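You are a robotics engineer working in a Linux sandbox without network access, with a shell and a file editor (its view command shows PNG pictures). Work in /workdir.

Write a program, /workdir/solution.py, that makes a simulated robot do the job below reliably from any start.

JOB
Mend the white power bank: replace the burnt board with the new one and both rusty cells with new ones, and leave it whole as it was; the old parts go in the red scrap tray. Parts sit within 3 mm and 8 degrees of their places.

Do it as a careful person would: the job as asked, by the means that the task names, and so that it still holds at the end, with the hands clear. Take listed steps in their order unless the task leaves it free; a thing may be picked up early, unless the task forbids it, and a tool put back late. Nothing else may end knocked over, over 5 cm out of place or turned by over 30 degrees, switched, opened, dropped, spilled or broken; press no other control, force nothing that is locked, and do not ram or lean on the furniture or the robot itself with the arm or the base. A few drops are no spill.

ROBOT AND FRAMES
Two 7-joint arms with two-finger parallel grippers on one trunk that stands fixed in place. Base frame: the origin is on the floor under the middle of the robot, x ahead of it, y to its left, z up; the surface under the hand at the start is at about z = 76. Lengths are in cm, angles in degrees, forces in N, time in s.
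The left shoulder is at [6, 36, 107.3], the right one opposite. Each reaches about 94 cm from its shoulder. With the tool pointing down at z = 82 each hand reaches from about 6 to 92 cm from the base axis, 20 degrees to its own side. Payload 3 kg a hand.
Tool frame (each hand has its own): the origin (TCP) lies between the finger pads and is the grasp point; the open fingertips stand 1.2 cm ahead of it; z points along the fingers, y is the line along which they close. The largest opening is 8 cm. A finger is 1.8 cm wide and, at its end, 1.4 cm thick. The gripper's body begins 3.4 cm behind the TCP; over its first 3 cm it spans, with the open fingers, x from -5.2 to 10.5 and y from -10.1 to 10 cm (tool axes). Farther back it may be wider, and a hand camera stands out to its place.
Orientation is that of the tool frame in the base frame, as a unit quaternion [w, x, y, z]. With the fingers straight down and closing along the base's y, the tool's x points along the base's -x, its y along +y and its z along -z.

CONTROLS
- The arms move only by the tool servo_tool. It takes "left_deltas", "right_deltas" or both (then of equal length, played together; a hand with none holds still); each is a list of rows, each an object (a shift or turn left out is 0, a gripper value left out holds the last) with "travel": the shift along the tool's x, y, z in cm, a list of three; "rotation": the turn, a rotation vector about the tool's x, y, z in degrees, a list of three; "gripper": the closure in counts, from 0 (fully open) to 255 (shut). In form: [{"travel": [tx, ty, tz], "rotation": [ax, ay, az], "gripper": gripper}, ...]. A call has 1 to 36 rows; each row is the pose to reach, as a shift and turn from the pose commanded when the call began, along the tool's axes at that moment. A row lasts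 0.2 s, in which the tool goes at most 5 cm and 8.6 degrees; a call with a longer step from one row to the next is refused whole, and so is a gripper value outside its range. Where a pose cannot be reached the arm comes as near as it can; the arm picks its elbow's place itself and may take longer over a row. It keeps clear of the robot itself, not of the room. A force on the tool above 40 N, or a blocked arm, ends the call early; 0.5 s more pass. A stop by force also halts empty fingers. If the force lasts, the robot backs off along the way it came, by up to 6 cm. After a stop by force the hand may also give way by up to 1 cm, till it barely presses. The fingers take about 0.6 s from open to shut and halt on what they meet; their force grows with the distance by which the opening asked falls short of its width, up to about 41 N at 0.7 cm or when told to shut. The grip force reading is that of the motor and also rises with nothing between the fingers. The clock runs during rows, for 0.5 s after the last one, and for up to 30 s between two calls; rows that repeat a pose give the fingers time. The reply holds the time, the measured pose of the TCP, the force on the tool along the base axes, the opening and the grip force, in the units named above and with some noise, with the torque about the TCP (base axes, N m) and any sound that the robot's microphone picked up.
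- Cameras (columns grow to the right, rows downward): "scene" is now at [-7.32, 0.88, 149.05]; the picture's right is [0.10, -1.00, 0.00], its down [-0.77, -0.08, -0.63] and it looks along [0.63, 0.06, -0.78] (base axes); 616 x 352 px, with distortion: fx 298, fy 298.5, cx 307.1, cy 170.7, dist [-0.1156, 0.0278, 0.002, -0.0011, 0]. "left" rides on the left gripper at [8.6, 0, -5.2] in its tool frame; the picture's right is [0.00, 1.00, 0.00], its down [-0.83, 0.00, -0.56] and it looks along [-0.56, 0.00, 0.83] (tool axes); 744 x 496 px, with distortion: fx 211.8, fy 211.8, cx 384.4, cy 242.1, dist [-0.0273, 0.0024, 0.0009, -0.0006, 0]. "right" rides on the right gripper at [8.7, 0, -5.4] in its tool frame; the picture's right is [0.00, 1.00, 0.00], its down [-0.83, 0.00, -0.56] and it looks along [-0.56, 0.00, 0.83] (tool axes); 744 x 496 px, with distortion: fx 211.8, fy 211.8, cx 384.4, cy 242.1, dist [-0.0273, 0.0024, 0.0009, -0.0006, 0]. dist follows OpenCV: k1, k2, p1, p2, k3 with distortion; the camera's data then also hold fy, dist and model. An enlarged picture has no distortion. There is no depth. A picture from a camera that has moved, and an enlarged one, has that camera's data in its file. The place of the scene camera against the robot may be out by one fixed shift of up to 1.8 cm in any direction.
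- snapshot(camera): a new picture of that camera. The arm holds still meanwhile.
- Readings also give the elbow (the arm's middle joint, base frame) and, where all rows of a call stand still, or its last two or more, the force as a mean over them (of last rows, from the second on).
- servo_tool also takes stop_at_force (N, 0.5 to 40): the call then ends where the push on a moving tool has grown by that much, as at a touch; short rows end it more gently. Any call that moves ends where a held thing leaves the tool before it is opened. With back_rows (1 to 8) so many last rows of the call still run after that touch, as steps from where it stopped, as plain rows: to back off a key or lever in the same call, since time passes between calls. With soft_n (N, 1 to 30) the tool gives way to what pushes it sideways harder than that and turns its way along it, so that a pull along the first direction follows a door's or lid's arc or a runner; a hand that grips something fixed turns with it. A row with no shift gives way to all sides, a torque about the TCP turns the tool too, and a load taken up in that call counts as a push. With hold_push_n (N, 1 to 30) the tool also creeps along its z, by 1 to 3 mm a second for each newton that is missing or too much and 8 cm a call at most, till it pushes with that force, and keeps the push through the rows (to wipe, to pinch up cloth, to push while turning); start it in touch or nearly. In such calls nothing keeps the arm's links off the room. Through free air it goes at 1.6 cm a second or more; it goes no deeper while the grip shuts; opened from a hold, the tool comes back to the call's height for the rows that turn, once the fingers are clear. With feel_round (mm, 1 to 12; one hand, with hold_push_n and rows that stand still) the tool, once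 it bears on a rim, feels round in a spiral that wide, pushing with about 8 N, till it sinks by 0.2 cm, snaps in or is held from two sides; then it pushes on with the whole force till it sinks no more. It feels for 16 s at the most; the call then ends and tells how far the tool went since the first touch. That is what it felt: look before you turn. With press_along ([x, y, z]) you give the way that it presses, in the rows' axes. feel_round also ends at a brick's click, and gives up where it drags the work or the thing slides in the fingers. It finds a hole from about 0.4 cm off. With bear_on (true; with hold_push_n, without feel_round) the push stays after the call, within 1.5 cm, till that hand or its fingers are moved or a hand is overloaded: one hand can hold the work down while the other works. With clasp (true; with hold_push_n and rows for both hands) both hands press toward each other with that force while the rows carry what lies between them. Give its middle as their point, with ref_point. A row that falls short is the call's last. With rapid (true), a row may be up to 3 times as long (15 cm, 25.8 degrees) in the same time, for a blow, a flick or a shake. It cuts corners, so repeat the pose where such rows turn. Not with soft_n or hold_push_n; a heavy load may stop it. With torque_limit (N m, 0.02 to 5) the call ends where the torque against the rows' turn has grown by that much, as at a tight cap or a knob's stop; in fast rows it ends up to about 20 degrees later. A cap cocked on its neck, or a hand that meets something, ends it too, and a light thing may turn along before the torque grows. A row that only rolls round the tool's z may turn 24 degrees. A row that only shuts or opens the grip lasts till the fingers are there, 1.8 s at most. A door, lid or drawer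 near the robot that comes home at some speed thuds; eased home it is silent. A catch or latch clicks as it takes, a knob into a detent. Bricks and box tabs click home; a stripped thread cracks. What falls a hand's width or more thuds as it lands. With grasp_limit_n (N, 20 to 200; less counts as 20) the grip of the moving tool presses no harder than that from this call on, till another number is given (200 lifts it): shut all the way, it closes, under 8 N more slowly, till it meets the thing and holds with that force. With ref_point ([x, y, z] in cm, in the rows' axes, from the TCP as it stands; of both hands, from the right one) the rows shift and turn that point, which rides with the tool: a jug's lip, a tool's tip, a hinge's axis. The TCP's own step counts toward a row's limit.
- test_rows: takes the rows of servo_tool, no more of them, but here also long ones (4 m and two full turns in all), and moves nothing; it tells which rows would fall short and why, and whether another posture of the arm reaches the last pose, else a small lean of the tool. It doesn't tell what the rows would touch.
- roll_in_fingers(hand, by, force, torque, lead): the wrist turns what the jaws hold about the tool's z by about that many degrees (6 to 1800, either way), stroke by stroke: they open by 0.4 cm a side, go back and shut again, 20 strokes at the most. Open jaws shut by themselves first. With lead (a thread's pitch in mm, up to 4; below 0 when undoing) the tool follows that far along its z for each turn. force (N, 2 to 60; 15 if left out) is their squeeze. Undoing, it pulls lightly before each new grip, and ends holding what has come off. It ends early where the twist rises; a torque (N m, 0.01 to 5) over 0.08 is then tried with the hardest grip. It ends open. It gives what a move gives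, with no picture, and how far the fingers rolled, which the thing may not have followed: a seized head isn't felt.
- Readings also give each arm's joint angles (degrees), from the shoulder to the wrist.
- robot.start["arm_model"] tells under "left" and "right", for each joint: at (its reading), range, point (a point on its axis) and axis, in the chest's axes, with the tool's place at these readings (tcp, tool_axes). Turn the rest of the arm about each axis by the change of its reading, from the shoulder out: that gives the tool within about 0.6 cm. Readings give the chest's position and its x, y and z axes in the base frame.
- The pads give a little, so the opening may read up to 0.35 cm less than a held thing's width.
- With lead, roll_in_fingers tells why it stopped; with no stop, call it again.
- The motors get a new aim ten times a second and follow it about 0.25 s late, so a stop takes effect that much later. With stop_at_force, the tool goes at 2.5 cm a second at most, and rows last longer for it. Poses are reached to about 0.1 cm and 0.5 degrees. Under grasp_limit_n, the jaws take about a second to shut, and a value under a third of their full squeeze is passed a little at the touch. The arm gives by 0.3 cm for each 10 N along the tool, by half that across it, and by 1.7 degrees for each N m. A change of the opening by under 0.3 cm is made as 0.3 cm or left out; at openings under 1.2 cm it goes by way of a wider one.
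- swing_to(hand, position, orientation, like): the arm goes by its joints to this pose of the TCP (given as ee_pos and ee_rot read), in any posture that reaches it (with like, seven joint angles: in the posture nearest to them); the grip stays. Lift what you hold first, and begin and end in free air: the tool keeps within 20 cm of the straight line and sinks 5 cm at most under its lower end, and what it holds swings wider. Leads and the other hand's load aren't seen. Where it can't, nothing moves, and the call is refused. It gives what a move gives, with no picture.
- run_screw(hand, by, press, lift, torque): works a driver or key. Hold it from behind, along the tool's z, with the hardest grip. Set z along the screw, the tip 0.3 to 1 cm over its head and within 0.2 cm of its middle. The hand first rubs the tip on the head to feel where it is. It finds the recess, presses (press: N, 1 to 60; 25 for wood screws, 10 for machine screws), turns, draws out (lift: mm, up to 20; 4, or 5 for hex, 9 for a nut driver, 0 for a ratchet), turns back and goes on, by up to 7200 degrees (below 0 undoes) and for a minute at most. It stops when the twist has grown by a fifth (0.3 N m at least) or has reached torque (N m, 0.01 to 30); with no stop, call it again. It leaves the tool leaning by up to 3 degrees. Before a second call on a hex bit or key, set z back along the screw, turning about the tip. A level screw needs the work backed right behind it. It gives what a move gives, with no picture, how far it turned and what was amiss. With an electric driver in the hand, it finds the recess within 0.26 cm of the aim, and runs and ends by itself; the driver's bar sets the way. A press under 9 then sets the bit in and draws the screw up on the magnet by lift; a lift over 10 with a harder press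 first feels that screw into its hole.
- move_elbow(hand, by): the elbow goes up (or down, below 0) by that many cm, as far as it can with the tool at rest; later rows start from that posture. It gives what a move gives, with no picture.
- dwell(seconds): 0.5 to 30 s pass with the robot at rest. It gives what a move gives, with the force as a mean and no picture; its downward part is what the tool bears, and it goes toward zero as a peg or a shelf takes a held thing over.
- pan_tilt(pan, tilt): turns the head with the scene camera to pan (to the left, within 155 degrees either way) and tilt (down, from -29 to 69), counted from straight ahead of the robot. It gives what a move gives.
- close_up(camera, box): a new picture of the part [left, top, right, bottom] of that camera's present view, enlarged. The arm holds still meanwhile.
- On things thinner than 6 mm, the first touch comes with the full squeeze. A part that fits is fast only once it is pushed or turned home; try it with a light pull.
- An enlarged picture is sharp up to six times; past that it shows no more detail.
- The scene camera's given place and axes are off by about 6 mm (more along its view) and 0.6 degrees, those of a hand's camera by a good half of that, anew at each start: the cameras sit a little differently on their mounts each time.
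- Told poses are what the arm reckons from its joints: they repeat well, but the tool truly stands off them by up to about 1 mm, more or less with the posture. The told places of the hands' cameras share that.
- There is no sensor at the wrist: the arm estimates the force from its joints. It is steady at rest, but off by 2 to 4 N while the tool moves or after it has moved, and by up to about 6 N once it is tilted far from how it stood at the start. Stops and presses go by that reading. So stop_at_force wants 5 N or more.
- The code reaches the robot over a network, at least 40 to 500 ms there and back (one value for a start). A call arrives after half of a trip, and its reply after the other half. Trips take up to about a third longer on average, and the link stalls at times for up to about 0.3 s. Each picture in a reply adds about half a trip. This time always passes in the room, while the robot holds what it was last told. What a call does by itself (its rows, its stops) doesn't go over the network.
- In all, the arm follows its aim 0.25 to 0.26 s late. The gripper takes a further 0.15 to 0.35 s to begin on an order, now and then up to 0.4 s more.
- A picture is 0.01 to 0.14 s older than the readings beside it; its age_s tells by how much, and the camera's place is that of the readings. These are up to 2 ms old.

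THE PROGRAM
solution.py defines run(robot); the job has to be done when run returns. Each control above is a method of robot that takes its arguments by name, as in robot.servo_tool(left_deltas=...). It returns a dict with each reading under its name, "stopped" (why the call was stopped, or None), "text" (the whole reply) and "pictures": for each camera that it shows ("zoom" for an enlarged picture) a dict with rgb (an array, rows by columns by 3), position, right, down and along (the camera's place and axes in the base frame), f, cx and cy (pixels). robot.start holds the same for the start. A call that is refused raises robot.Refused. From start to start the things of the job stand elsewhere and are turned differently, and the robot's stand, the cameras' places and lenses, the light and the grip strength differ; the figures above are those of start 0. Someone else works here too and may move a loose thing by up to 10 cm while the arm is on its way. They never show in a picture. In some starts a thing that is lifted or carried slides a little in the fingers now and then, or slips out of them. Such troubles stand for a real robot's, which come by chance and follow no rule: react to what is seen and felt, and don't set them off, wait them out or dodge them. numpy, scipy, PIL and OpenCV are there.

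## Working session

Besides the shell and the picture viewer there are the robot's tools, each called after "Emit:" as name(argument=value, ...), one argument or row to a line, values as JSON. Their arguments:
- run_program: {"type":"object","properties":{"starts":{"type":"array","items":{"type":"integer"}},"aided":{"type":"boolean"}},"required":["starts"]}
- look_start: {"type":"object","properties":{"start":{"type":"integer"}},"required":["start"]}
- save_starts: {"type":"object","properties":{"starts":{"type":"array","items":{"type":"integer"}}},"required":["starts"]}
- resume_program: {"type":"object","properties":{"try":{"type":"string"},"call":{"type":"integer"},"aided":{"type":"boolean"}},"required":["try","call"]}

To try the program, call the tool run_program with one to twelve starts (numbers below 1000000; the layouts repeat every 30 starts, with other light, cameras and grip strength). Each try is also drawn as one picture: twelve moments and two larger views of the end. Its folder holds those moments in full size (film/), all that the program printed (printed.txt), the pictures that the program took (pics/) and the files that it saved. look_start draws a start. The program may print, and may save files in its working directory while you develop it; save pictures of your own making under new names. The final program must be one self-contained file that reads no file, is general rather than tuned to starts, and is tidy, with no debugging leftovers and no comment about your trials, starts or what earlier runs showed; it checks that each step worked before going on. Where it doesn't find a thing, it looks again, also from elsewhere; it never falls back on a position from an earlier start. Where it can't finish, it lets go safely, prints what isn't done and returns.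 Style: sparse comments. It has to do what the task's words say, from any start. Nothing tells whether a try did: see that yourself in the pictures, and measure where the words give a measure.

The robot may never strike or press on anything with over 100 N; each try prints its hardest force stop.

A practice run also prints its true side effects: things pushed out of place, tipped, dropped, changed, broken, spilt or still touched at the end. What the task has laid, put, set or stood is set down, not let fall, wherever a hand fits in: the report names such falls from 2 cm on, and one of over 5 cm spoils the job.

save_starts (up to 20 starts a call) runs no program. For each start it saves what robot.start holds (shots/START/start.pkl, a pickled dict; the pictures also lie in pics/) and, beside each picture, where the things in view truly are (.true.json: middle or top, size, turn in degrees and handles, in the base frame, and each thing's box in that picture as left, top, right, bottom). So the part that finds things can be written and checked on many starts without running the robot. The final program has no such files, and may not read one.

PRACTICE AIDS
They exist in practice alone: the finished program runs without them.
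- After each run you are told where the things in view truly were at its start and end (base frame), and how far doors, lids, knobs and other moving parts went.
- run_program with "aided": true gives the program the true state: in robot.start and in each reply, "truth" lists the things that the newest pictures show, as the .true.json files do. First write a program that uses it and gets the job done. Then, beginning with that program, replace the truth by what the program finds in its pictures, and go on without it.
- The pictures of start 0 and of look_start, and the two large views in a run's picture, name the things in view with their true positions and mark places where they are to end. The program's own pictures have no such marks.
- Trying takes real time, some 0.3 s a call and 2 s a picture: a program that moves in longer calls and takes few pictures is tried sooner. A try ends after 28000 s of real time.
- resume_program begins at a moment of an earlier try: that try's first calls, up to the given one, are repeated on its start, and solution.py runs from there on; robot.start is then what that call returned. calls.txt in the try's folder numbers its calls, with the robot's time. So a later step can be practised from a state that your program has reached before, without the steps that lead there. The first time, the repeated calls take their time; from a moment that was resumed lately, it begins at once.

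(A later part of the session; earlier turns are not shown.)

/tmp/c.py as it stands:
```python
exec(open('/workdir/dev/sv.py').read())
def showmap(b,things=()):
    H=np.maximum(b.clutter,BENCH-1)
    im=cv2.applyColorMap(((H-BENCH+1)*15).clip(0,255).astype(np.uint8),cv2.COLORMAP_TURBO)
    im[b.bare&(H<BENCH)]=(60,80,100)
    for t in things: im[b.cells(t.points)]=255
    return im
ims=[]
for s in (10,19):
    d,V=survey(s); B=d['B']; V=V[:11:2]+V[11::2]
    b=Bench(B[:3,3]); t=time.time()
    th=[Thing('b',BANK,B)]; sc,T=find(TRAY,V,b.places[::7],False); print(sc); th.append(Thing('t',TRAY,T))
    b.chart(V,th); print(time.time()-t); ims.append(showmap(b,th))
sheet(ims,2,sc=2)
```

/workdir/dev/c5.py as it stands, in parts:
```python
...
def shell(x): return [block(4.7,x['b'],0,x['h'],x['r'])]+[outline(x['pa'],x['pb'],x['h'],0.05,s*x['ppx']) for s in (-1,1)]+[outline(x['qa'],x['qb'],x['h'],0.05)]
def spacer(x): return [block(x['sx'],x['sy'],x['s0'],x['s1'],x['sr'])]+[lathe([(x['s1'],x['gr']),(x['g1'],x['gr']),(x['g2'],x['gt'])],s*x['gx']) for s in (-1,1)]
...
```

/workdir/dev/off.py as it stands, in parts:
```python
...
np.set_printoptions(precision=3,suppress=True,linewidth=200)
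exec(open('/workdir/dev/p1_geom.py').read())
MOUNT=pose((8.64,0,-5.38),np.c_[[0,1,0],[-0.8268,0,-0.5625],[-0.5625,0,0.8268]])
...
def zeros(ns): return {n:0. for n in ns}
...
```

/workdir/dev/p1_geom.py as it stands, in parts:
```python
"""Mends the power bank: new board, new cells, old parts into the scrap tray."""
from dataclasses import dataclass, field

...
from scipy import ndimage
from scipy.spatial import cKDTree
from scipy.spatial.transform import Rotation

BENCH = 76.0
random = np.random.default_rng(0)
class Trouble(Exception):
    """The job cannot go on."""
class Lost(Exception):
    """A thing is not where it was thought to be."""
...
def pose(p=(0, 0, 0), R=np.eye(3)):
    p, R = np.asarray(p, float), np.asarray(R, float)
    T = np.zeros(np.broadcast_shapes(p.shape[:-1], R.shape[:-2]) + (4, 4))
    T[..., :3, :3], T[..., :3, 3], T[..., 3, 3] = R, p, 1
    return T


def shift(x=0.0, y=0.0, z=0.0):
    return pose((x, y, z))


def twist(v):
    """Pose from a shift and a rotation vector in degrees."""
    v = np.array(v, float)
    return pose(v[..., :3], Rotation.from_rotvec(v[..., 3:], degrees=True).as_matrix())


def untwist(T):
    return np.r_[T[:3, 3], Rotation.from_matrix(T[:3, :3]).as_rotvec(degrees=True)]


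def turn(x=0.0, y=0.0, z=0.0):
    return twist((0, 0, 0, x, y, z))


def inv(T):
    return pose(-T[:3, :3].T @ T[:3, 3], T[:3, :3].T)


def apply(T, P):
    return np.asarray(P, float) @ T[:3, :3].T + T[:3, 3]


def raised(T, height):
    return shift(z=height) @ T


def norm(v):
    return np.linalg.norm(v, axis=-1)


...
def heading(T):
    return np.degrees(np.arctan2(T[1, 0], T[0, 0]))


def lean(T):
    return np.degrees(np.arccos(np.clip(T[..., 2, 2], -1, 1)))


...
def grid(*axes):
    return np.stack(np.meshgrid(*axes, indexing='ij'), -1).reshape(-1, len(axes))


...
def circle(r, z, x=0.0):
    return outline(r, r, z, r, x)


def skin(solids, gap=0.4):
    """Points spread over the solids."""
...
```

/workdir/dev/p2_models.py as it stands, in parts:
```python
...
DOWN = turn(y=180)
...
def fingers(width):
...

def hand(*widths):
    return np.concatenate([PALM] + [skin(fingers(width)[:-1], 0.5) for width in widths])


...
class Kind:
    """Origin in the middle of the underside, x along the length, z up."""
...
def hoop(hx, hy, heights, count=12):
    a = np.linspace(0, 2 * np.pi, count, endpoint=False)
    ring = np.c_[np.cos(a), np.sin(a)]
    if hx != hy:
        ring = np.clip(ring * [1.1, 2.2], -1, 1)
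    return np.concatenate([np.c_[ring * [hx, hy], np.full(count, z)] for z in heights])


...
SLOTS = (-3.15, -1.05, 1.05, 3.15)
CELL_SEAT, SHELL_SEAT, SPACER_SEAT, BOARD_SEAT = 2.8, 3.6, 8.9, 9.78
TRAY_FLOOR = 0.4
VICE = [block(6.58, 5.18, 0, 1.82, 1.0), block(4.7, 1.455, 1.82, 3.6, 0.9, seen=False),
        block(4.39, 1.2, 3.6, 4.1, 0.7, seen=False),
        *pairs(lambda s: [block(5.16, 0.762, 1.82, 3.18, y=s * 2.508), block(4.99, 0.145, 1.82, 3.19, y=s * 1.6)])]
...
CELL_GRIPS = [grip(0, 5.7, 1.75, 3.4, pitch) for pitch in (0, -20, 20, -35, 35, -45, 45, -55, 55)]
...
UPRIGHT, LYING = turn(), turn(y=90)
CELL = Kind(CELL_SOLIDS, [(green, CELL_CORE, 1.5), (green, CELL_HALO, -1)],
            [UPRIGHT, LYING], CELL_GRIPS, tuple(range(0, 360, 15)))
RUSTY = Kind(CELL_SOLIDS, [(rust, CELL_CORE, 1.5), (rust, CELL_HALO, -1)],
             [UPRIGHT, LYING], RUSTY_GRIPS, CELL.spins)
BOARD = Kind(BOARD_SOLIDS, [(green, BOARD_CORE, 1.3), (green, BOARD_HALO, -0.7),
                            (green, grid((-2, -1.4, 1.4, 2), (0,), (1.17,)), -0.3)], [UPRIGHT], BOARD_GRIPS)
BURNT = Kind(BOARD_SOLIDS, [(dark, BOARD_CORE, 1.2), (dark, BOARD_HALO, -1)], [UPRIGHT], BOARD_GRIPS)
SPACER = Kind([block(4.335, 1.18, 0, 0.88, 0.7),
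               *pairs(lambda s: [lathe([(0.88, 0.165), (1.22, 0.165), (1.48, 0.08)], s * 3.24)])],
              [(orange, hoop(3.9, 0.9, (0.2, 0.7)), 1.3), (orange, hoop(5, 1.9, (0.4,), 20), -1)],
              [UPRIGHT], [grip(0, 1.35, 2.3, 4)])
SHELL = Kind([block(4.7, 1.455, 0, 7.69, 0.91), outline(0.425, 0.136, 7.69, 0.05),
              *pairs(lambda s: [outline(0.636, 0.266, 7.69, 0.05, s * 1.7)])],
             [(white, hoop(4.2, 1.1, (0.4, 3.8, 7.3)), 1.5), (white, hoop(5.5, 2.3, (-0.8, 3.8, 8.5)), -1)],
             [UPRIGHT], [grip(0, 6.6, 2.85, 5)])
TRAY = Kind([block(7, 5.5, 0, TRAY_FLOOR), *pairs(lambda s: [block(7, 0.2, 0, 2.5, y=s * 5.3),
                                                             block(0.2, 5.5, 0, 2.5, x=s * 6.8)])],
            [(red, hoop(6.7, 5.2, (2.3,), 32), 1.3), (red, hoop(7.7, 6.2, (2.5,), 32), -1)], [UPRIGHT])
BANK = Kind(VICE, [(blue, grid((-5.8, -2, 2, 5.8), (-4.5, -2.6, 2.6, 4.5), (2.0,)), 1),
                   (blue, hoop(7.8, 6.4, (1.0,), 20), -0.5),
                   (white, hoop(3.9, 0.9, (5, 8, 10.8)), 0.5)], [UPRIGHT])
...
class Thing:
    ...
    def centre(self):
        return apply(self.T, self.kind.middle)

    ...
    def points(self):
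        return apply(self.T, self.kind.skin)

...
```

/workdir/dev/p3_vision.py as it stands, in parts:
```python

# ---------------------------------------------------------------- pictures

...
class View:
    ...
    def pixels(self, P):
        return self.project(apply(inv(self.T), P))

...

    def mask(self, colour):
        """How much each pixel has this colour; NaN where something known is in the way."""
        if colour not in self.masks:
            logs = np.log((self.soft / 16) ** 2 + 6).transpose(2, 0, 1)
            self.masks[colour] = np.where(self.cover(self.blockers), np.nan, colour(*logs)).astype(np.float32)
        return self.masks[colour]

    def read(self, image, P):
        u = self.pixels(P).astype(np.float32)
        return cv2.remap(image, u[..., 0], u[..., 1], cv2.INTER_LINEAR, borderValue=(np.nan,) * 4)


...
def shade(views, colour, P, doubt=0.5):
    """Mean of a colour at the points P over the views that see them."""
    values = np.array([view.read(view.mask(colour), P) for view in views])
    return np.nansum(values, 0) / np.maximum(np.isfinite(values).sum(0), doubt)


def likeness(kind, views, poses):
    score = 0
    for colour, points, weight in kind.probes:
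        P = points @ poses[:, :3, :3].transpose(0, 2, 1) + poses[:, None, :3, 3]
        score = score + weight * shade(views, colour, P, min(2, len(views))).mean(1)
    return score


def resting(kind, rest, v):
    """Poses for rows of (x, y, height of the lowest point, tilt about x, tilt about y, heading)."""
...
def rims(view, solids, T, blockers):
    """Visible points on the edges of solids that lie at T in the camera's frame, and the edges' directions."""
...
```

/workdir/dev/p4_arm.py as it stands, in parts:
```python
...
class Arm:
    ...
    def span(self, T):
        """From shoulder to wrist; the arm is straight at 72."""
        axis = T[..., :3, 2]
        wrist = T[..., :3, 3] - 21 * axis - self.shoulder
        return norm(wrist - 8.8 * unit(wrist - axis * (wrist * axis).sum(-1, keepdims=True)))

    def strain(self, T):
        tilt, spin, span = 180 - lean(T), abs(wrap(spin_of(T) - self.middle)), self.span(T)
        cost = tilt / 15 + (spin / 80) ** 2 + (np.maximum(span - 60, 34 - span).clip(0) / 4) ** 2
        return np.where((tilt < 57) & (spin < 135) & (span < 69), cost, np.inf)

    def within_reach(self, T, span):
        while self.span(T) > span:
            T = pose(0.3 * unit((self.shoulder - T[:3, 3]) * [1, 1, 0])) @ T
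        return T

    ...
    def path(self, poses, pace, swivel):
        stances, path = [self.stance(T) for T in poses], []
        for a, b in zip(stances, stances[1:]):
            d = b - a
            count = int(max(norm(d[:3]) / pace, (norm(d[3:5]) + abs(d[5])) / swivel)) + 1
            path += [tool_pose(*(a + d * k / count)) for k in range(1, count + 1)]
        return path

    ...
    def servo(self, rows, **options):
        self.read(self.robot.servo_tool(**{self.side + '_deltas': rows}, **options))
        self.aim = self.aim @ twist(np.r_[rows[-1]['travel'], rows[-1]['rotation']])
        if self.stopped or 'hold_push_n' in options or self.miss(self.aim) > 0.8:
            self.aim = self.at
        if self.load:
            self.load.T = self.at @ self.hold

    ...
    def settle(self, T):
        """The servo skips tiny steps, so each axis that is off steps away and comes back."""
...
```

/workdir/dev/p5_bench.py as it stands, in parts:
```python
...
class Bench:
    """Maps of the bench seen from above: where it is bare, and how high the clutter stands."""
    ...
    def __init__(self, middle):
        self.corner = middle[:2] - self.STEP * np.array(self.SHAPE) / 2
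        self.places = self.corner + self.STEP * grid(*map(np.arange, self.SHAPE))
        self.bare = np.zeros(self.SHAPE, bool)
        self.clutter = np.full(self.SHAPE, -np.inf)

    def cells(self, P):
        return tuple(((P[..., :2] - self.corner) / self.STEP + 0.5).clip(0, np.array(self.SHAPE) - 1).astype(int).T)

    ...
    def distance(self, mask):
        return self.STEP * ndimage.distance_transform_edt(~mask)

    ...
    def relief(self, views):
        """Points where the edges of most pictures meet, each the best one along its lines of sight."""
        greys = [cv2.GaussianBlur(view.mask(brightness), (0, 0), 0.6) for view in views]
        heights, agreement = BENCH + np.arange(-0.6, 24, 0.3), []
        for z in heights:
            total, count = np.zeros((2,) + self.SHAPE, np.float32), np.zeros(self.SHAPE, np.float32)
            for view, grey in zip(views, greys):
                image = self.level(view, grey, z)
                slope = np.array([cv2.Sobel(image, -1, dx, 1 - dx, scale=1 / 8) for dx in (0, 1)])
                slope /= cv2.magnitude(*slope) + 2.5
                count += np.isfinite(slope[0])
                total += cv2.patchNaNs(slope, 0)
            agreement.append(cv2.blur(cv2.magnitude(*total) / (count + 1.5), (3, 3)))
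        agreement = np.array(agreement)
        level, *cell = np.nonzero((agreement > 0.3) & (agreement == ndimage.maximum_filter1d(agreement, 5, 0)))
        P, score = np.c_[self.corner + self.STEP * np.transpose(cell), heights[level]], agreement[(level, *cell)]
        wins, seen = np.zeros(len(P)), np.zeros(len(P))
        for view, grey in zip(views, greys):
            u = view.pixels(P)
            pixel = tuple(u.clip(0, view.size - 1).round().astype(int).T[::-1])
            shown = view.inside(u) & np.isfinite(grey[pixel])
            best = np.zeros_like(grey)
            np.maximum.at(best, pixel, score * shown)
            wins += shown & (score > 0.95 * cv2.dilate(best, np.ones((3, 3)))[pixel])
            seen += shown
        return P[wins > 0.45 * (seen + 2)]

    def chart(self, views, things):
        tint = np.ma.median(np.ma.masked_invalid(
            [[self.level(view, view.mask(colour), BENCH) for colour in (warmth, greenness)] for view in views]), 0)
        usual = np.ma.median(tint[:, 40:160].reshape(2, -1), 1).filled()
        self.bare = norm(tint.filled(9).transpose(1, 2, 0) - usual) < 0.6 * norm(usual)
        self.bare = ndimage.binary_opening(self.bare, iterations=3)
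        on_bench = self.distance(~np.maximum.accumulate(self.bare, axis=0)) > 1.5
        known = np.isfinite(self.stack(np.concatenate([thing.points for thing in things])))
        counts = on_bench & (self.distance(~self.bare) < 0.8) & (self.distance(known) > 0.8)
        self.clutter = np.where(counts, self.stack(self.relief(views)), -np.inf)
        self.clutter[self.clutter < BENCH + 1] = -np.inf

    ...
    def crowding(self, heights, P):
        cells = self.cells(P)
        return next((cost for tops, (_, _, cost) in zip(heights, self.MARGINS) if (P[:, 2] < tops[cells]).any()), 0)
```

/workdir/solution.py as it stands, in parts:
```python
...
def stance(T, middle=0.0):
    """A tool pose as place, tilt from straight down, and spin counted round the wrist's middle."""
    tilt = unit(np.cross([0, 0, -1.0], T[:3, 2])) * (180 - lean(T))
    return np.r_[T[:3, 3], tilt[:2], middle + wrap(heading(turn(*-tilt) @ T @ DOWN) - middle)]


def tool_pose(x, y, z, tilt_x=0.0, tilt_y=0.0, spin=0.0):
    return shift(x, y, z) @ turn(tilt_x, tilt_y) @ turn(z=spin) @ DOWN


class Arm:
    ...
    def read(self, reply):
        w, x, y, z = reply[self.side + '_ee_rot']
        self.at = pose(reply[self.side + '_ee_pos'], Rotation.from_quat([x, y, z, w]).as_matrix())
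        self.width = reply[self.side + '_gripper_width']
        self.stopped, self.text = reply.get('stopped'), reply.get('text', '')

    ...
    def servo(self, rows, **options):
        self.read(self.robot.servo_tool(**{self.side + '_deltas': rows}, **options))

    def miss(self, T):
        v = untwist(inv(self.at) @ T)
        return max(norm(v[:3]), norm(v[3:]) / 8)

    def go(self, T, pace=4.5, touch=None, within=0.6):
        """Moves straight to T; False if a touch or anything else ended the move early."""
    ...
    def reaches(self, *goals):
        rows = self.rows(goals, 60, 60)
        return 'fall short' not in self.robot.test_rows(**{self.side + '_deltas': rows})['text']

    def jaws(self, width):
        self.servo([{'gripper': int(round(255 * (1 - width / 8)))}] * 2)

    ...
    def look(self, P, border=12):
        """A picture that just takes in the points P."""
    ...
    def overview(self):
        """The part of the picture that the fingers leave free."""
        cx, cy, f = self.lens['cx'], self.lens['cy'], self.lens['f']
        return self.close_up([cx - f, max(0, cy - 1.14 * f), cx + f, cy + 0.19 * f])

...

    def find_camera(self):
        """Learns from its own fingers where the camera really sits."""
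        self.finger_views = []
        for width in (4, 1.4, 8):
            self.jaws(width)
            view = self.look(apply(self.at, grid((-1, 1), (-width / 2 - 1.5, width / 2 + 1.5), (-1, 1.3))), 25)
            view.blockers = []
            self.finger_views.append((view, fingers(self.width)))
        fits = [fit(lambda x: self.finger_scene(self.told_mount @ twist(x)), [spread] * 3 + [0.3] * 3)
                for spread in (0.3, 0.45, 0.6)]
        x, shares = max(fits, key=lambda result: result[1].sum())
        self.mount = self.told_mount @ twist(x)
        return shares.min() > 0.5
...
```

View /workdir/pics/m.png

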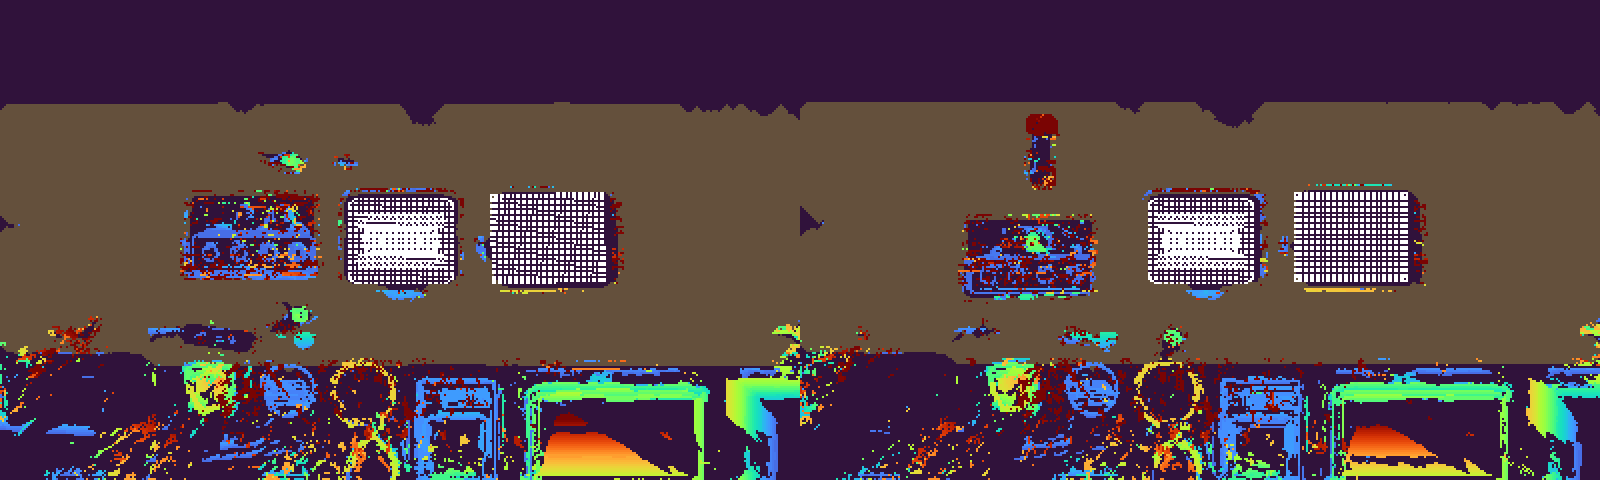

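```bash
cd /workdir && python - <<'E'
p='/workdir/dev/p5_bench.py'; s=open(p).read()
s=s.replace('''        wins, seen = np.zeros(len(P)), np.zeros(len(P))
''','''        wins, seen, through = np.zeros((3, len(P)))
''')
s=s.replace('''            seen += shown
        return P[wins > 0.45 * (seen + 2)]
''','''            seen += shown
            wood = self.wooden(view.mask(warmth), view.mask(greenness))
            through += shown & ndimage.binary_erosion(wood, iterations=3)[pixel]
        return P[(wins > 0.4 * (seen + 2)) & (through < 1) & (seen > 4)]

    def wooden(self, warm, greenish):
        return np.hypot(warm - self.tint[0], greenish - self.tint[1]) < 0.6 * norm(self.tint)
''')
s=s.replace('''        usual = np.ma.median(tint[:, 40:160].reshape(2, -1), 1).filled()
        self.bare = norm(tint.filled(9).transpose(1, 2, 0) - usual) < 0.6 * norm(usual)
        self.bare = ndimage.binary_opening(self.bare, iterations=3)
''','''        self.tint = np.ma.median(tint[:, 40:160].reshape(2, -1), 1).filled()
        self.bare = ndimage.binary_opening(self.wooden(*tint.filled(np.nan)), iterations=3)
''')
s=s.replace("        self.bare = np.zeros(self.SHAPE, bool)\n","        self.tint = self.bare = None\n")
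open(p,'w').write(s)
E
cat > dev/p6_job.py <<'E'


# ---------------------------------------------------------------- the job

SURVEY = ((-7, 30), (4, 24), (-3, 16), (8, 11), (-8, 5), (2, -1))
LIKE, SHARE = 0.95, 0.5


def upright(T, point):
    """T stood straight about one of its points."""
    return pose(apply(T, point)) @ turn(z=heading(T)) @ pose(-np.asarray(point, float))


def gripping(T, grip):
    """Where the tool holds a thing that lies at T, with the fingers clear of the bench."""
    G = T @ grip.pose
    lowest = (G[..., 2, :3] @ TIPS.T).min(-1) + G[..., 2, 3]
    G[..., 2, 3] += (BENCH + 0.35 - lowest).clip(0, 0.9)
    return G


class Job:
    def __init__(self, robot):
        self.robot = robot
        self.arms = [Arm(robot, side) for side in ('right', 'left')]
        self.arm = self.bench = None
        self.bank = Thing('power bank', BANK, state='mounted')
        self.shell = Thing('shell', SHELL, state='mounted')
        self.burnt = Thing('burnt board', BURNT, state='mounted')
        self.spacer = Thing('spacer', SPACER, state='mounted')
        self.slots = [Thing('cell', CELL, state='mounted') for _ in SLOTS]
        self.tray = Thing('scrap tray', TRAY)
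        self.cells = [Thing('new cell', CELL) for _ in range(2)]
        self.board = Thing('new board', BOARD)
        self.things = [self.bank, self.shell, self.burnt, self.spacer, *self.slots, self.tray, *self.cells, self.board]
        self.rusty = []

    def others(self, *without):
        return [thing for thing in self.things if thing.T is not None and thing not in without]

    def in_bank(self, z, x=0.0):
        return self.bank.T @ shift(x, 0, z)

    # ------------------------------------------------------------ moving about

    def use(self, arm):
        for other in self.arms:
            if other is not arm and other.miss(other.rest) > 1:
                self.arm = other
                self.hover(other.rest)
        self.arm = arm

    def hover(self, T, above=0.0):
        """Travels to a place over T, high enough to clear everything on the way."""
        arm = self.arm
        T, lift = raised(T, above), BENCH
        if self.bench:
            P = hand(arm.width)
            if arm.load:
                P = np.r_[P, apply(arm.hold, arm.load.kind.skin)]
            tops = self.bench.heights(self.others(arm.load))[-1]
            for step in [arm.aim, *arm.path([arm.aim, T], 1.5, 8)]:
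                Q = apply(step, P)
                lift = max(lift, step[2, 3] + 0.7 + (tops[self.bench.cells(Q)] - Q[:, 2]).max())
        ends = [raised(end, max(0, min(lift, 108) - end[2, 3])) for end in (arm.aim, T)]
        if arm.elbow[2] < 112:
            arm.read(self.robot.move_elbow(hand=arm.side, by=10))
        for end in ends:
            if arm.miss(end) > 0.3 and not arm.go(end):
                self.check_grip()
                if not arm.go(end):
                    raise Trouble(f'the {arm.side} arm is held up')

    def heights(self, thing, at_bank):
        """What is in the hand's way; the grips are made to fit between the parts in the bank."""
        return self.bench.heights([other for other in self.others(thing)
                                   if other is self.bank or not (at_bank and other.state == 'mounted')])

    def ranked(self, arm, poses, costs, P, heights):
        """Yields the cost and number of the tool poses that are free, the cheapest first."""
        costs, waiting = costs + arm.strain(poses), []
        for k in np.argsort(costs)[:np.isfinite(costs).sum()]:
            while waiting and waiting[0][0] <= costs[k]:
                yield heapq.heappop(waiting)
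            cost = costs[k] + self.bench.crowding(heights, apply(poses[k], P))
            if np.isfinite(cost):
                heapq.heappush(waiting, (cost, k))
        yield from sorted(waiting)

    def reachable(self, poses, ranked, before=()):
        """The number of the first of the ranked poses that the arm can get to."""
        failed = []
        for _, k in ranked:
            if all(norm(untwist(inv(poses[k]) @ T) / np.repeat((8, 25), 3)) > 1 for T in failed):
                if self.arm.reaches(*before, raised(poses[k], 10), poses[k]):
                    return k
                failed.append(poses[k])
            if len(failed) == 4:
                break
        return None

    # ------------------------------------------------------------ finding things

    def find_bank(self):
        views = [View(picture) for picture in self.robot.start['pictures'].values()]
        for pan, tilt in ((0, 50), (25, 45), (-25, 45), (0, 62), (None, None)):
            score, T = find(BANK, views, grid(np.arange(25., 90), np.arange(-45., 45)), loose=False)
            if score > 0.8:
                self.bank.T = T
                return
            if pan is None:
                raise Trouble('the power bank is not to be seen')
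            self.use(None)
            self.robot.pan_tilt(pan=pan, tilt=tilt)
            views = [View(self.robot.snapshot(camera='scene')['pictures']['scene'])]

    def overviews(self, jitter=0.0):
        views = []
        for arm in sorted(self.arms, key=lambda arm: arm is not self.arm):
            self.use(arm)
            if not arm.load and arm.width < 7.5:
                arm.jaws(8)
            for k, (dx, dy) in enumerate(SURVEY):
                x, y = self.bank.T[:2, 3] + [dx + arm.sign, dy * arm.sign] + random.uniform(-jitter, jitter, 2)
                self.hover(arm.within_reach(tool_pose(x, y, 104 + 3 * (k % 2)), 66))
                views.append(arm.overview())
        return views

    def spot(self, thing, views):
        """Looks for a loose thing in the views, with all the other known things blanked out."""
        views = [view.without([other.body for other in self.others(thing) if other.kind is not TRAY]) for view in views]
        if thing.T is not None and likeness(thing.kind, views, thing.T[None])[0] > 1.1:
            return True
        score, T = find(thing.kind, views, self.bench.places[::3], thing.kind is not TRAY)
        thing.T = T if score > LIKE else None
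        return score > LIKE

    def survey(self):
        for jitter in (0, 4, 7):
            views = self.overviews(jitter)
            if not self.bench:
                self.bench = Bench(self.bank.T[:3, 3])
                self.bank.T = find(BANK, views, self.bank.T[:2, 3] + grid((-1, 0, 1), (-1, 0, 1)), loose=False)[1]
                self.shell.T = self.in_bank(SHELL_SEAT)
            missing = [thing.name for thing in self.things if thing.state == 'loose' and not self.spot(thing, views)]
            self.bench.chart(views, self.others(*[arm.load for arm in self.arms]))
            if not missing:
                return
        raise Trouble(f'the {missing[0]} is not to be found')

    def refit(self, thing, views, spread):
        """Fits a thing's model to the views; False if they do not show it there."""
        blockers = [other.body for other in self.others(thing) if other.state != 'loose']
        T, share = fit_pose(views, thing.kind.solids, thing.T, thing.centre, spread, blockers, thing.T)
        if share > SHARE:
            thing.T = T
        return share > SHARE

    def examine(self, thing, grip):
        """Finds the exact pose from over the grip and from straight above; returns the views."""
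        arm, views = self.arm, []
        spread = (0.2, 0.2, 0.1, 0.4, 0.4, 1) if thing.state == 'mounted' else (0.4, 0.4, 0.4, 4, 4, 4)
        for back in (6, 0):
            G = gripping(thing.T, grip)
            self.hover(arm.within_reach(pose(-back * G[:3, 0] * [1, 1, 0]) @ raised(G, 4), 69))
            views.append(arm.look(thing.points, 20))
            if not any(self.refit(thing, views, np.multiply(spread, scale)) for scale in (1, 2)):
                raise Lost(thing)
        return views

    # ------------------------------------------------------------ places to put things

    def free(self, thing, poses, heights, floor):
        P = thing.kind.skin[::5]
        return np.array([heights[self.bench.cells(apply(T, P))].max() < floor + 0.35 for T in poses])

    def spots(self, thing):
        """Bare places on the bench, away from the work that is still to be done."""
        bench = self.bench
        tops = bench.heights(self.others(thing))[-1]
        room = bench.distance(~bench.bare | (tops > BENCH + 0.5))
        tall = bench.distance(tops > BENCH + 4)
        places = grid(np.arange(-20, 12, 2), np.arange(-40, 41, 2)) + self.bank.T[:2, 3]
        places = places[room[bench.cells(places)] > norm(thing.kind.skin[:, :2]).max() + 1.5]
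        costs = norm(places - self.bank.T[:2, 3]) / 12 + (11 - tall[bench.cells(places)]).clip(0) / 3
        for other in self.others(thing):
            if other.state == 'loose':
                costs += ((22 if other is self.tray else 16) - norm(places - other.centre[:2])).clip(0) / 3
        poses = [shift(*place, BENCH) @ turn(z=spin) for place in places for spin in range(0, 360, 30)]
        return np.reshape(poses, (-1, 4, 4)), np.repeat(costs, 12)

    def scrap_spots(self, thing):
        """Free places on the tray's floor; a cell may be let go with one end a little raised."""
        if thing.kind is RUSTY:
            rests = [(turn(y=side * (90 - slope)), slope / 12) for side in (-1, 1) for slope in (0, 12, 22, 30)]
        else:
            rests = [(UPRIGHT, 0)]
        v = grid(np.arange(-4.5, 5, 1.5), (-3.3, -1.7, 0, 1.7, 3.3), (TRAY_FLOOR,), (0,), (0,), range(0, 360, 15))
        tops = self.bench.heights(self.others(thing))[1]
        poses, costs = [], []
        for rest, cost in rests:
            T = raised(self.tray.T, -self.tray.T[2, 3]) @ resting(thing.kind, rest, v)
            T = T[self.free(thing, T, tops, BENCH + TRAY_FLOOR)]
            poses.append(T)
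            costs.append(cost + (4 - norm(T[:, :3, :3] @ thing.kind.middle + T[:, :3, 3] - self.tray.centre)).clip(0) / 6)
        return np.concatenate(poses), np.concatenate(costs)

    def seats(self, thing, z, x):
        return np.array([self.in_bank(z, x) @ turn(z=spin) for spin in thing.kind.spins if spin % 90 == 0
                         and spin % 180 == 0]), np.zeros(2)

    # ------------------------------------------------------------ picking up

    def plan(self, thing, goals, seating):
        """The best arm and grip for taking a thing to one of the goals."""
        spun = thing.T @ np.array([turn(z=spin) for spin in thing.kind.spins if thing.state == 'loose' or spin % 180 == 0])
        poses, costs = goals(thing)
        here, there = self.heights(thing, thing.state == 'mounted'), self.heights(thing, seating)
        options = []
        for arm in self.arms:
            for grip in thing.kind.grips:
                takes = gripping(spun, grip)
                take = list(self.ranked(arm, takes, 0, grip.hand, here))
                if take and (grip.exact or not seating):
                    puts = poses @ inv(spun[take[0][1]]) @ takes[take[0][1]]
                    put = list(itertools.islice(self.ranked(arm, puts, costs, grip.hand, there), 60))
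                    if put:
                        cost = grip.cost + take[0][0] + put[0][0] + 0.5 * (arm is not self.arm)
                        options.append((cost, arm, grip, takes, take, puts, put))
        for _, arm, grip, takes, take, puts, put in sorted(options, key=lambda option: option[0])[:8]:
            self.use(arm)
            k = self.reachable(takes, take)
            if k is not None and self.reachable(puts, put, [raised(takes[k], 10)]) is not None:
                thing.T = spun[k]
                return grip
        return None

    def pick(self, thing, grip):
        arm = self.arm
        arm.jaws(grip.opening)
        self.examine(thing, grip)
        if lean(thing.T) < 2.5:
            thing.T = upright(thing.T, grip.pose[:3, 3])
        G = gripping(thing.T, grip)
        self.hover(G, 4)
        if not arm.go(G, touch=7) and not arm.go(G, pace=0.2, touch=7):
            raise Lost(thing)
        arm.settle(G)
        if not self.refit(thing, [arm.look(thing.points, 20)], (0.06, 0.06, 0.04, 0.3, 0.3, 0.5)):
            raise Lost(thing)
        arm.jaws(0)
        if abs(arm.width - grip.width) > 0.1 + 0.08 * grip.width:
            arm.jaws(grip.opening)
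            raise Lost(thing)
        arm.hold = twist(untwist(inv(arm.at) @ thing.T @ grip.pose) * [1, 0, 1, 0, 1, 0]) @ inv(grip.pose)
        arm.load, arm.grip = thing, grip
        out = {SHELL: 8.5, RUSTY: 2, CELL: 2}.get(thing.kind, 1.5)
        thing.state = 'held'
        arm.go(raised(arm.aim, out), pace=0.5)
        self.check_grip()

    def check_grip(self):
        arm = self.arm
        if arm.load and arm.width < arm.grip.width / 2:
            raise Lost(self.let_go())

    def check_hold(self, view):
        """Measures how the load sits in the fingers."""
        arm, thing = self.arm, self.arm.load
        self.check_grip()
        fits = [fit_pose([view], thing.kind.solids, arm.at @ arm.hold, arm.at[:3, 3], spread, axes=arm.at)
                for spread in ((0.05, 0.03, 0.05, 0.2, 0.5, 0.3), (0.4, 0.03, 0.5, 0.2, 6, 0.3))]
        T, share = fits[int(fits[1][1] > fits[0][1] + 0.05)]
        if share > SHARE:
            thing.T, arm.hold = T, inv(arm.at) @ T
        return share > SHARE

    def let_go(self):
        arm, thing = self.arm, self.arm.load
        arm.load, thing.state = None, 'loose'
        arm.jaws(arm.grip.opening)
        return thing

    def take(self, thing, goals, seating=False):
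        """Picks a thing up; one that cannot be taken as the goal needs it is first laid somewhere better."""
        if self.arm.load is thing:
            return True
        grip = self.plan(thing, goals, seating)
        if grip:
            self.pick(thing, grip)
            return True
        grip = self.plan(thing, self.spots, False)
        if not grip:
            raise Trouble(f'there is no way to take the {thing.name}')
        self.pick(thing, grip)
        self.lay(thing, self.spots)
        return False

    # ------------------------------------------------------------ putting down

    def choose(self, thing, goals, seating):
        arm = self.arm
        poses, costs = goals(thing)
        puts = poses @ inv(arm.hold)
        k = self.reachable(puts, self.ranked(arm, puts, costs, arm.grip.hand, self.heights(thing, seating)))
        return None if k is None else poses[k]

    def lower(self, G, slow):
        """Goes down till the load touches; returns how far over G that was."""
        arm = self.arm
        there = pose(arm.aim[:3, 3] + [0, 0, G[2, 3] - arm.at[2, 3]], arm.aim[:3, :3])
        if arm.at[2, 3] < G[2, 3] + slow or arm.go(raised(there, slow), touch=7):
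            arm.go(raised(there, -0.4), pace=0.1, touch=6)
        self.check_grip()
        return arm.at[2, 3] - G[2, 3]

    def lay(self, thing, goals):
        arm = self.arm
        for _ in range(4):
            self.hover(arm.aim)
            self.check_hold(arm.look(thing.points, 25))
            goal = self.choose(thing, goals, False)
            if goal is None:
                return False
            self.hover(goal @ inv(arm.hold), 3)
            before = arm.hold
            self.check_hold(arm.look(thing.points, 25))
            if norm(untwist(inv(before) @ arm.hold) / np.repeat((0.3, 3), 3)) > 1:
                continue
            G = goal @ inv(arm.hold)
            arm.go(raised(G, arm.at[2, 3] - G[2, 3]))
            if self.lower(G, 0.6) < 0.4:
                self.let_go()
                arm.go(raised(arm.aim, 4), pace=1)
                return True
        return False

    def seat(self, thing, z, x, base, entry):
        """Lowers a held part into its seat in the bank; it first meets its counterpart at the height entry."""
        arm = self.arm
        goal = self.choose(thing, lambda thing: self.seats(thing, z, x), True)
        if goal is None:
            self.lay(thing, self.spots)
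            return False
        offset = inv(self.bank.T) @ goal
        self.hover(goal @ inv(arm.hold), entry + 1)
        self.check_hold(arm.look(thing.points, 25))
        for height in (entry + 0.9, entry + 0.6):
            G = raised(goal, height) @ inv(arm.hold)
            arm.go(raised(G, arm.at[2, 3] - G[2, 3]))
            arm.go(G, touch=7)
            view = arm.look(np.r_[thing.points, apply(self.bank.T, hoop(5.3, 3.3, (3.2,)))], 5)
            self.check_hold(view)
            self.refit(self.bank, [view], (0.1, 0.1, 0.05, 0.1, 0.1, 0.3))
            goal = self.bank.T @ offset
            if base:
                self.refit(base, [view], (0.1, 0.1, 0.03, 0.2, 0.2, 0.6))
                goal[:2] = (upright(base.T, (0, 0, 0.9)) @ turn(z=180 * (base.T[:3, 0] @ goal[:3, 0] < 0)))[:2]
        G = goal @ inv(arm.hold)
        arm.settle(raised(G, arm.at[2, 3] - G[2, 3]))
        short = self.lower(G, entry + 0.3)
        if short > 0.2 + 0.3 * (thing is self.shell):
            arm.servo([row(np.zeros(6))] * 3, hold_push_n=10, feel_round=3)
            short = arm.at[2, 3] - G[2, 3]
        if short > 0.2 + 0.3 * (thing is self.shell):
            arm.go(raised(arm.aim, entry + 1 - short), pace=0.5)
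            return False
        self.let_go()
        thing.state = 'mounted'
        arm.go(raised(arm.aim, 4), pace=1)
        if not self.refit(thing, [arm.look(thing.points, 20)], (0.1, 0.1, 0.1, 1, 1, 1)):
            raise Lost(thing)
        return True

    # ------------------------------------------------------------ the steps

    def persist(self, thing, attempt):
        for _ in range(7):
            try:
                if attempt():
                    return
            except Lost as lost:
                self.survey()
        raise Trouble(f'the {thing.name} could not be put in its place')

    def park(self, thing):
        self.persist(thing, lambda: self.take(thing, self.spots) and self.lay(thing, self.spots))

    def scrap(self, thing):
        self.persist(thing, lambda: self.take(thing, self.scrap_spots) and self.lay(thing, self.scrap_spots))
        thing.state = 'scrapped'

    def mount(self, thing, z, entry, x=0.0, base=None):
        self.persist(thing, lambda: self.take(thing, lambda thing: self.seats(thing, z, x), True)
                     and self.seat(thing, z, x, base, entry))

    def prepare(self):
        for arm in self.arms:
            if not any(arm.find_camera() for _ in range(2)):
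                raise Trouble(f'the {arm.side} camera does not show the fingers')
        self.find_bank()
        self.survey()
        self.use(min(self.arms, key=lambda arm: arm.span(self.bank.T @ shift(z=20) @ DOWN)))
        self.hover(tool_pose(*self.bank.T[:2, 3], 96, spin=heading(self.bank.T) % 180 - 90 + self.arm.middle / 3))
        views = [self.arm.look(self.bank.points)]
        if not any(self.refit(self.bank, views, (size, size, 0.1, 0.1, 0.1, 4 * size)) for size in (0.5, 1)):
            raise Trouble('the vice is not to be seen')
        self.shell.T, self.burnt.T = self.in_bank(SHELL_SEAT), self.in_bank(BOARD_SEAT)
        self.spacer.T = self.in_bank(SPACER_SEAT)
        for cell, x in zip(self.slots, SLOTS):
            cell.T = self.in_bank(CELL_SEAT, x)

    def sort_cells(self):
        arm = self.arm
        views = []
        for back, spin in ((3, 0), (-3, arm.middle / 3), (0, arm.middle)):
            x, y = self.bank.T[:2, 3]
            self.hover(arm.within_reach(tool_pose(x - back, y, 94, spin=spin), 68))
            views.append(arm.look(np.concatenate([cell.points for cell in self.slots]), 20))
            fresh = [shade(views, green, apply(cell.T, hoop(0.62, 0.62, (6.39,)))[None]).mean() for cell in self.slots]
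            order = np.argsort(fresh)
            if fresh[order[2]] > fresh[order[1]] + 0.4:
                self.rusty = sorted(order[:2])
                for k in self.rusty:
                    self.slots[k].name, self.slots[k].kind = 'rusty cell', RUSTY
                return
        raise Trouble('the rusty cells cannot be told from the good ones')

    def press_shell(self):
        arm = self.arm
        arm.jaws(0)
        top = pose(apply(self.bank.T, (0, 0, SHELL_SEAT + 7.69 + 1.22)), arm.aim[:3, :3])
        arm.go(raised(top, 1))
        self.lower(top, 1)
        arm.servo([row(np.zeros(6))] * 10, hold_push_n=25)
        arm.go(raised(top, 4), pace=1)

    def steps(self):
        def cell(k):
            return lambda: self.mount(self.cells[k], CELL_SEAT, 1.3, SLOTS[self.rusty[k]])

        return [('find the parts', self.prepare),
                ('take the shell off', lambda: self.park(self.shell)),
                ('scrap the burnt board', lambda: self.scrap(self.burnt)),
                ('take the spacer off', lambda: self.park(self.spacer)),
                ('find the rusty cells', self.sort_cells),
                ('scrap the first rusty cell', lambda: self.scrap(self.slots[self.rusty[0]])),
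                ('scrap the second rusty cell', lambda: self.scrap(self.slots[self.rusty[1]])),
                ('put in the first new cell', cell(0)),
                ('put in the second new cell', cell(1)),
                ('put the spacer back', lambda: self.mount(self.spacer, SPACER_SEAT, 0.4)),
                ('put in the new board', lambda: self.mount(self.board, BOARD_SEAT, 0.6, base=self.spacer)),
                ('put the shell back', lambda: self.mount(self.shell, SHELL_SEAT, 7.4, base=self.spacer)),
                ('press the shell home', self.press_shell),
                ('clear the hands', lambda: self.use(None))]


def run(robot):
    job = Job(robot)
    for _, step in job.steps():
        step()
E
python - <<'E'
p='/workdir/dev/p1_geom.py'; s=open(p).read()
s=s.replace("from dataclasses import","import copy\nimport heapq\nimport itertools\nfrom dataclasses import").replace("from scipy.spatial import cKDTree\n","")
open(p,'w').write(s)
p='/workdir/dev/p2_models.py'; s=open(p).read()
s=s.replace('''def hand(*widths):''','''TIPS = np.concatenate([solid.corners for solid in fingers(3)[:-1]])


def hand(*widths):''')
s=s.replace('''BANK = Kind(VICE,''','''BANK = Kind(VICE,''')
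open(p,'w').write(s)
p='/workdir/dev/p3_vision.py'; s=open(p).read()
s=s.replace('''    def mask(self, colour):''','''    def without(self, bodies):
        view = copy.copy(self)
        view.blockers, view.masks = self.blockers + bodies, {}
        return view

    def mask(self, colour):''')
open(p,'w').write(s)
E
cat > dev/dbg.py <<'E'


# ================================================================ development wrapper
import pickle, time, os, traceback, glob
np.set_printoptions(precision=2, suppress=True, linewidth=220)
_S = {'n': 0, 'f': None, 't': 0, 'calls': 0, 'truth': {}, 't0': time.time()}
def LOG(*a):
    print(f"[{_S['calls']} {_S['t']:.0f}s]", *a, file=_S['f'], flush=True)
class _Robot:
    def __init__(self, r): self.r = r; self.start = r.start; self.Refused = r.Refused
    def __getattr__(self, k):
        f = getattr(self.r, k)
        def g(**kw):
            out = f(**kw); _S['calls'] += 1; _S['t'] = out.get('t', _S['t'])
            txt = out.get('text', '')
            heard = [l for l in txt.split('\n') if 'heard' in l or 'feel' in l or 'felt' in l]
            opts = {a: b for a, b in kw.items() if 'deltas' not in a}
            if k != 'test_rows' and (out.get('stopped') or heard or 'hold_push_n' in kw or k == 'move_elbow'):
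                side = 'left' if 'left_deltas' in kw or kw.get('hand') == 'left' else 'right'
                LOG('   ', k, opts, 'STOP:', out.get('stopped'), heard, out.get(side + '_ee_pos'), 'F', out.get(side + '_force'), 'w', out.get(side + '_gripper_width'))
            if k == 'test_rows' and 'fall short' in txt: LOG('    test_rows:', txt[:230].replace('\n', ' '))
            for s in ('left', 'right'):
                if s + '_elbow' in out and out[s + '_elbow'][2] < 112: LOG('    low elbow', s, out[s + '_elbow'])
            if 'truth' in out: _S['truth'] = out['truth']
            return out
        return g
def _draw(v, solids, T, blockers, text):
    im = v.rgb[:, :, ::-1].copy()
    P, _ = rims(v, solids, inv(v.T) @ T, blockers)
    for u in v.pixels(apply(T, P)): cv2.circle(im, (int(u[0] * 16), int(u[1] * 16)), 12, (255, 0, 255), -1, cv2.LINE_AA, 4)
    cv2.putText(im, text, (4, 14), 0, 0.5, (0, 255, 255), 1)
    return im
_fit_pose = fit_pose
def fit_pose(views, solids, T, centre, spread, blockers=(), axes=np.eye(4)):
    T1, share = _fit_pose(views, solids, T, centre, spread, blockers, axes)
    F = pose(centre, axes[:3, :3]); _S['n'] += 1
    name = next((n for n, k in globals().items() if isinstance(k, Kind) and k.solids is solids), '?')
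    LOG(f"    fit{_S['n']:03d} {name} v{len(views)} sp{spread[0]:.2f} share {share:.2f} d", untwist(inv(F) @ T1 @ inv(T) @ F), 'at', T1[:3, 3], f'h{heading(T1):.1f} l{lean(T1):.1f}')
    cv2.imwrite(f"fit{_S['n']:03d}.jpg", _draw(views[-1], solids, T1, blockers, f"{_S['n']} {name} {share:.2f}"), [1, 80])
    pickle.dump(([_pack(v) for v in views], name, T, centre, spread, [(_name(s), t) for s, t in blockers], axes, T1), open(f"fit{_S['n']:03d}.pkl", 'wb'))
    return T1, share
def _name(solids):
    return next((n for n, k in globals().items() if isinstance(k, Kind) and k.solids is solids), None) or -2 * solids[0].corners[:, 1].max()
def _pack(v):
    return dict(jpg=cv2.imencode('.jpg', v.rgb, [1, 97])[1], f=v.f, cx=v.centre[0], cy=v.centre[1], T=v.T, blockers=[(_name(s), t) for s, t in v.blockers])
_find = find
def find(kind, views, places, loose=True):
    sc, T = _find(kind, views, places, loose)
    LOG('    find', next(n for n, k in globals().items() if k is kind), f'{sc:.2f}', None if T is None else (apply(T, kind.middle), f'h{heading(T):.0f} l{lean(T):.0f}'))
    return sc, T
def _wrap(cls, name, before=None, after=None):
    f = getattr(cls, name)
    def g(self, *a, **k):
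        if before: before(self, *a, **k)
        try: r = f(self, *a, **k)
        except Lost as e:
            if not getattr(e, 'logged', 0): e.logged = 1; LOG('  LOST', e.args[0].name, 'in', name, 'line', traceback.extract_tb(e.__traceback__)[-1].lineno)
            raise
        if after: after(self, r, *a, **k)
        return r
    setattr(cls, name, g)
def _gd(g): return None if g is None else (untwist(inv(DOWN) @ g.pose)[[0, 2, 4, 5]], g.width)
def _survey_saved(self, views, things):
    _S['sv'] = _S.get('sv', 0) + 1
    pickle.dump(([_pack(v) for v in views], self.corner, [(t.name, _name(t.kind.solids), t.T, t.state) for t in things]), open(f"survey{_S['sv']}.pkl", 'wb'))
_wrap(Bench, 'chart', _survey_saved)
_wrap(Job, 'plan', after=lambda s, r, t, *a: LOG('  plan', t.name, s.arm.side, _gd(r), None if r is None else s.arm.stance(gripping(t.T, r))))
_wrap(Job, 'choose', after=lambda s, r, t, *a: LOG('  choose', None if r is None else (s.arm.stance(r @ inv(s.arm.hold)), f'lean {lean(r):.0f}')))
_wrap(Job, 'pick', after=lambda s, r, t, g: LOG('  picked', t.name, 'w', s.arm.width, 'hold', untwist(s.arm.hold @ g.pose)))
_wrap(Job, 'lower', after=lambda s, r, G, *a: LOG(f'  lower short {r:.2f}', untwist(inv(G) @ s.arm.at)))
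_wrap(Job, 'check_hold', after=lambda s, r, v: LOG('  hold', r, untwist(s.arm.hold @ s.arm.grip.pose), 'w', s.arm.width))
_wrap(Arm, 'settle', after=lambda s, r, T: LOG('  settled', untwist(inv(T) @ s.at)))
_wrap(Arm, 'find_camera', after=lambda s, r: LOG('  camera', r, untwist(inv(s.told_mount) @ s.mount)))
for _n in ('seat', 'lay', 'examine', 'hover'): _wrap(Job, _n)
def _state(job):
    kinds = {k: n for n, k in globals().items() if isinstance(k, Kind)}
    return dict(things=[{**t.__dict__, 'kind': kinds[t.kind]} for t in job.things], bench=job.bench and job.bench.__dict__, rusty=job.rusty,
                arm=job.arm and job.arm.side, arms=[(a.mount, a.told_mount, a.aim, {**a.lens, 'rgb': np.zeros(a.lens['rgb'].shape[:2], bool)}) for a in job.arms], calls=_S['calls'])
def _restore(job, st):
    for t, d in zip(job.things, st['things']): t.__dict__.update(d); t.kind = globals()[d['kind']]
    job.bench = Bench.__new__(Bench); job.bench.__dict__.update(st['bench']); job.rusty = st['rusty']
    for a, (m, tm, aim, lens) in zip(job.arms, st['arms']):
        a.mount, a.told_mount, a.aim, a.lens = m, tm, aim, lens
        if a.side == st['arm']: job.arm = a
    _S['calls'] = st['calls']
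_steps = Job.steps
def _logged_steps(job):
    first = 0
    if RESUME:
        first = RESUME[1]; _restore(job, pickle.load(open(f'/workdir/runs/{RESUME[0]}/state{first:02d}.pkl', 'rb')))
    def step(k, name, f):
        def g():
            LOG(f'STEP {k} {name}  (real {time.time() - _S["t0"]:.0f}s)')
            if k: pickle.dump(_state(job), open(f'state{k:02d}.pkl', 'wb'))
            try: f()
            except BaseException: LOG(traceback.format_exc()); raise
        return g
    return [(name, step(k, name, f)) for k, (name, f) in enumerate(_steps(job)) if first <= k <= LAST or k == len(_steps(job)) - 1]
Job.steps = _logged_steps
_run = run
def run(robot):
    _S['f'] = open('log.txt', 'w'); r = _Robot(robot)
    if RESUME: r.start = {**robot.start, 'pictures': {s: robot.snapshot(camera=s)['pictures'][s] for s in ('left', 'right')}}
    try: _run(r)
    except Exception as e: print('EXC', repr(e))
    LOG('END')
E
cat > tools/mk.sh <<'E'
#!/bin/bash
# mk.sh [RESUME tuple] [LAST] [extra file]
cd /workdir; cat dev/p[1-9]_*.py dev/dbg.py $3 > solution.py; echo "RESUME = ${1:-None}; LAST = ${2:-99}" >> solution.py; python -c "import ast;ast.parse(open('solution.py').read())"
E
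chmod +x tools/mk.sh; tools/mk.sh; python -c "
import time;t=time.time()
import solution; print(time.time()-t, len(solution.CELL_GRIPS[0].hand), len(solution.SHELL.skin), len(solution.TRAY.skin))"; python /tmp/c.py
```

```text
0.9410054683685303 2502 1378 4738
1.2678259633806725
9.16512656211853
1.2653280335168045
6.824315071105957
```

Emit:
run_program(
  starts=[0],
  aided=true,
)

```text
start 0: the program ran to its end; ended at 76 s after 40 calls; force stops 0; side effects: none; picture: runs/016_start0/film.png
truly, at the start (base frame, cm): green cell middle [43.5, 3.8, 79.2], turned 163.0 degrees; green cell middle [43.0, -9.4, 79.2], turned -148.0 degrees; new board middle [63.1, -18.5, 78.0], turned 95.0 degrees; white outer shell middle [55.0, 6.0, 83.5], turned -90.0 degrees; burnt board middle [55.0, 6.0, 86.4], turned -90.0 degrees; scrap top [55.0, 24.5, 76.4], turned -90.0 degrees; alcohol dish middle [74.0, -18.0, 84.4], slid to -0.0 (shut 0.0, open 0.7); alcohol dispenser middle [74.0, -18.0, 79.7], turned 90.0 degrees; warming plate dial middle [73.0, 30.8, 79.1], turned to -90.0 degrees (shut -90.0, open 90.0); new parts stand middle [59.8, -13.0, 76.7], turned -96.0 degrees; warming plate key middle [73.6, 25.2, 79.3], slid to -0.0 (shut 0.0, open 0.2); red scrap tray middle [55.0, 24.5, 77.2], turned -90.0 degrees; glue tin lid middle [74.0, -8.0, 77.7], turned 90.0 degrees; tin of ultraviolet glue middle [74.0, -8.0, 77.0], turned 90.0 degrees; warming plate middle [80.3, 33.0, 79.7], turned -90.0 degrees; tool pot middle [74.5, 1.2, 80.9], turned 90.0 degrees
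truly, at the end (base frame, cm): green cell middle [43.5, 3.8, 79.2], turned 163.0 degrees; green cell middle [43.0, -9.4, 79.2], turned -148.0 degrees; new board middle [63.1, -18.5, 78.0], turned 95.0 degrees; white outer shell middle [55.0, 6.0, 83.5], turned -90.0 degrees; burnt board middle [55.0, 6.0, 86.4], turned -90.0 degrees; scrap top [55.0, 24.5, 76.4], turned -90.0 degrees; blue bench vice middle [55.9, 6.0, 78.0], turned -90.0 degrees; tool pot middle [74.5, 1.2, 80.9], turned 90.0 degrees; cell charger key middle [75.2, 9.7, 78.6], slid to -0.0 (shut 0.0, open 0.2); red scrap tray middle [55.0, 24.5, 77.2], turned -90.0 degrees; new parts stand middle [59.8, -13.0, 76.7], turned -96.0 degrees; glue tin lid middle [74.0, -8.0, 77.7], turned 90.0 degrees; tin of ultraviolet glue middle [74.0, -8.0, 77.0], turned 90.0 degrees; warming plate key middle [73.6, 25.2, 79.3], slid to -0.0 (shut 0.0, open 0.2); screen cleaner spray middle [85.5, 2.5, 87.2], turned -180.0 degrees; cell charger middle [80.3, 13.0, 77.4], turned -90.0 degrees
truly, parts that move: alcohol dish slides from 0 (shut) to 7 (open) mm: -0 at the start, -0 to -0 on the way, -0 at the end; warming plate dial turns from -90 (shut) to 90 (open) degrees: -90 at the start, -90 to -90 on the way, -90 at the end; warming plate key slides from 0 (shut) to 2 (open) mm: -0 at the start, -0 to -0 on the way, -0 at the end; screen cleaner spray trigger turns from 0 (shut) to 20 (open) degrees: -0 at the start, -0 to -0 on the way, -0 at the end; ultraviolet lamp box key slides from 0 (shut) to 2 (open) mm: -0 at the start, -0 to -0 on the way, -0 at the end; cell charger key slides from 0 (shut) to 2 (open) mm: -0 at the start, -0 to -0 on the way, -0 at the end; ultraviolet box lid turns from 0 (shut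) to 100 (open) degrees: -0 at the start, -0 to -0 on the way, -0 at the end
EXC Trouble('there is no way to take the shell')
```

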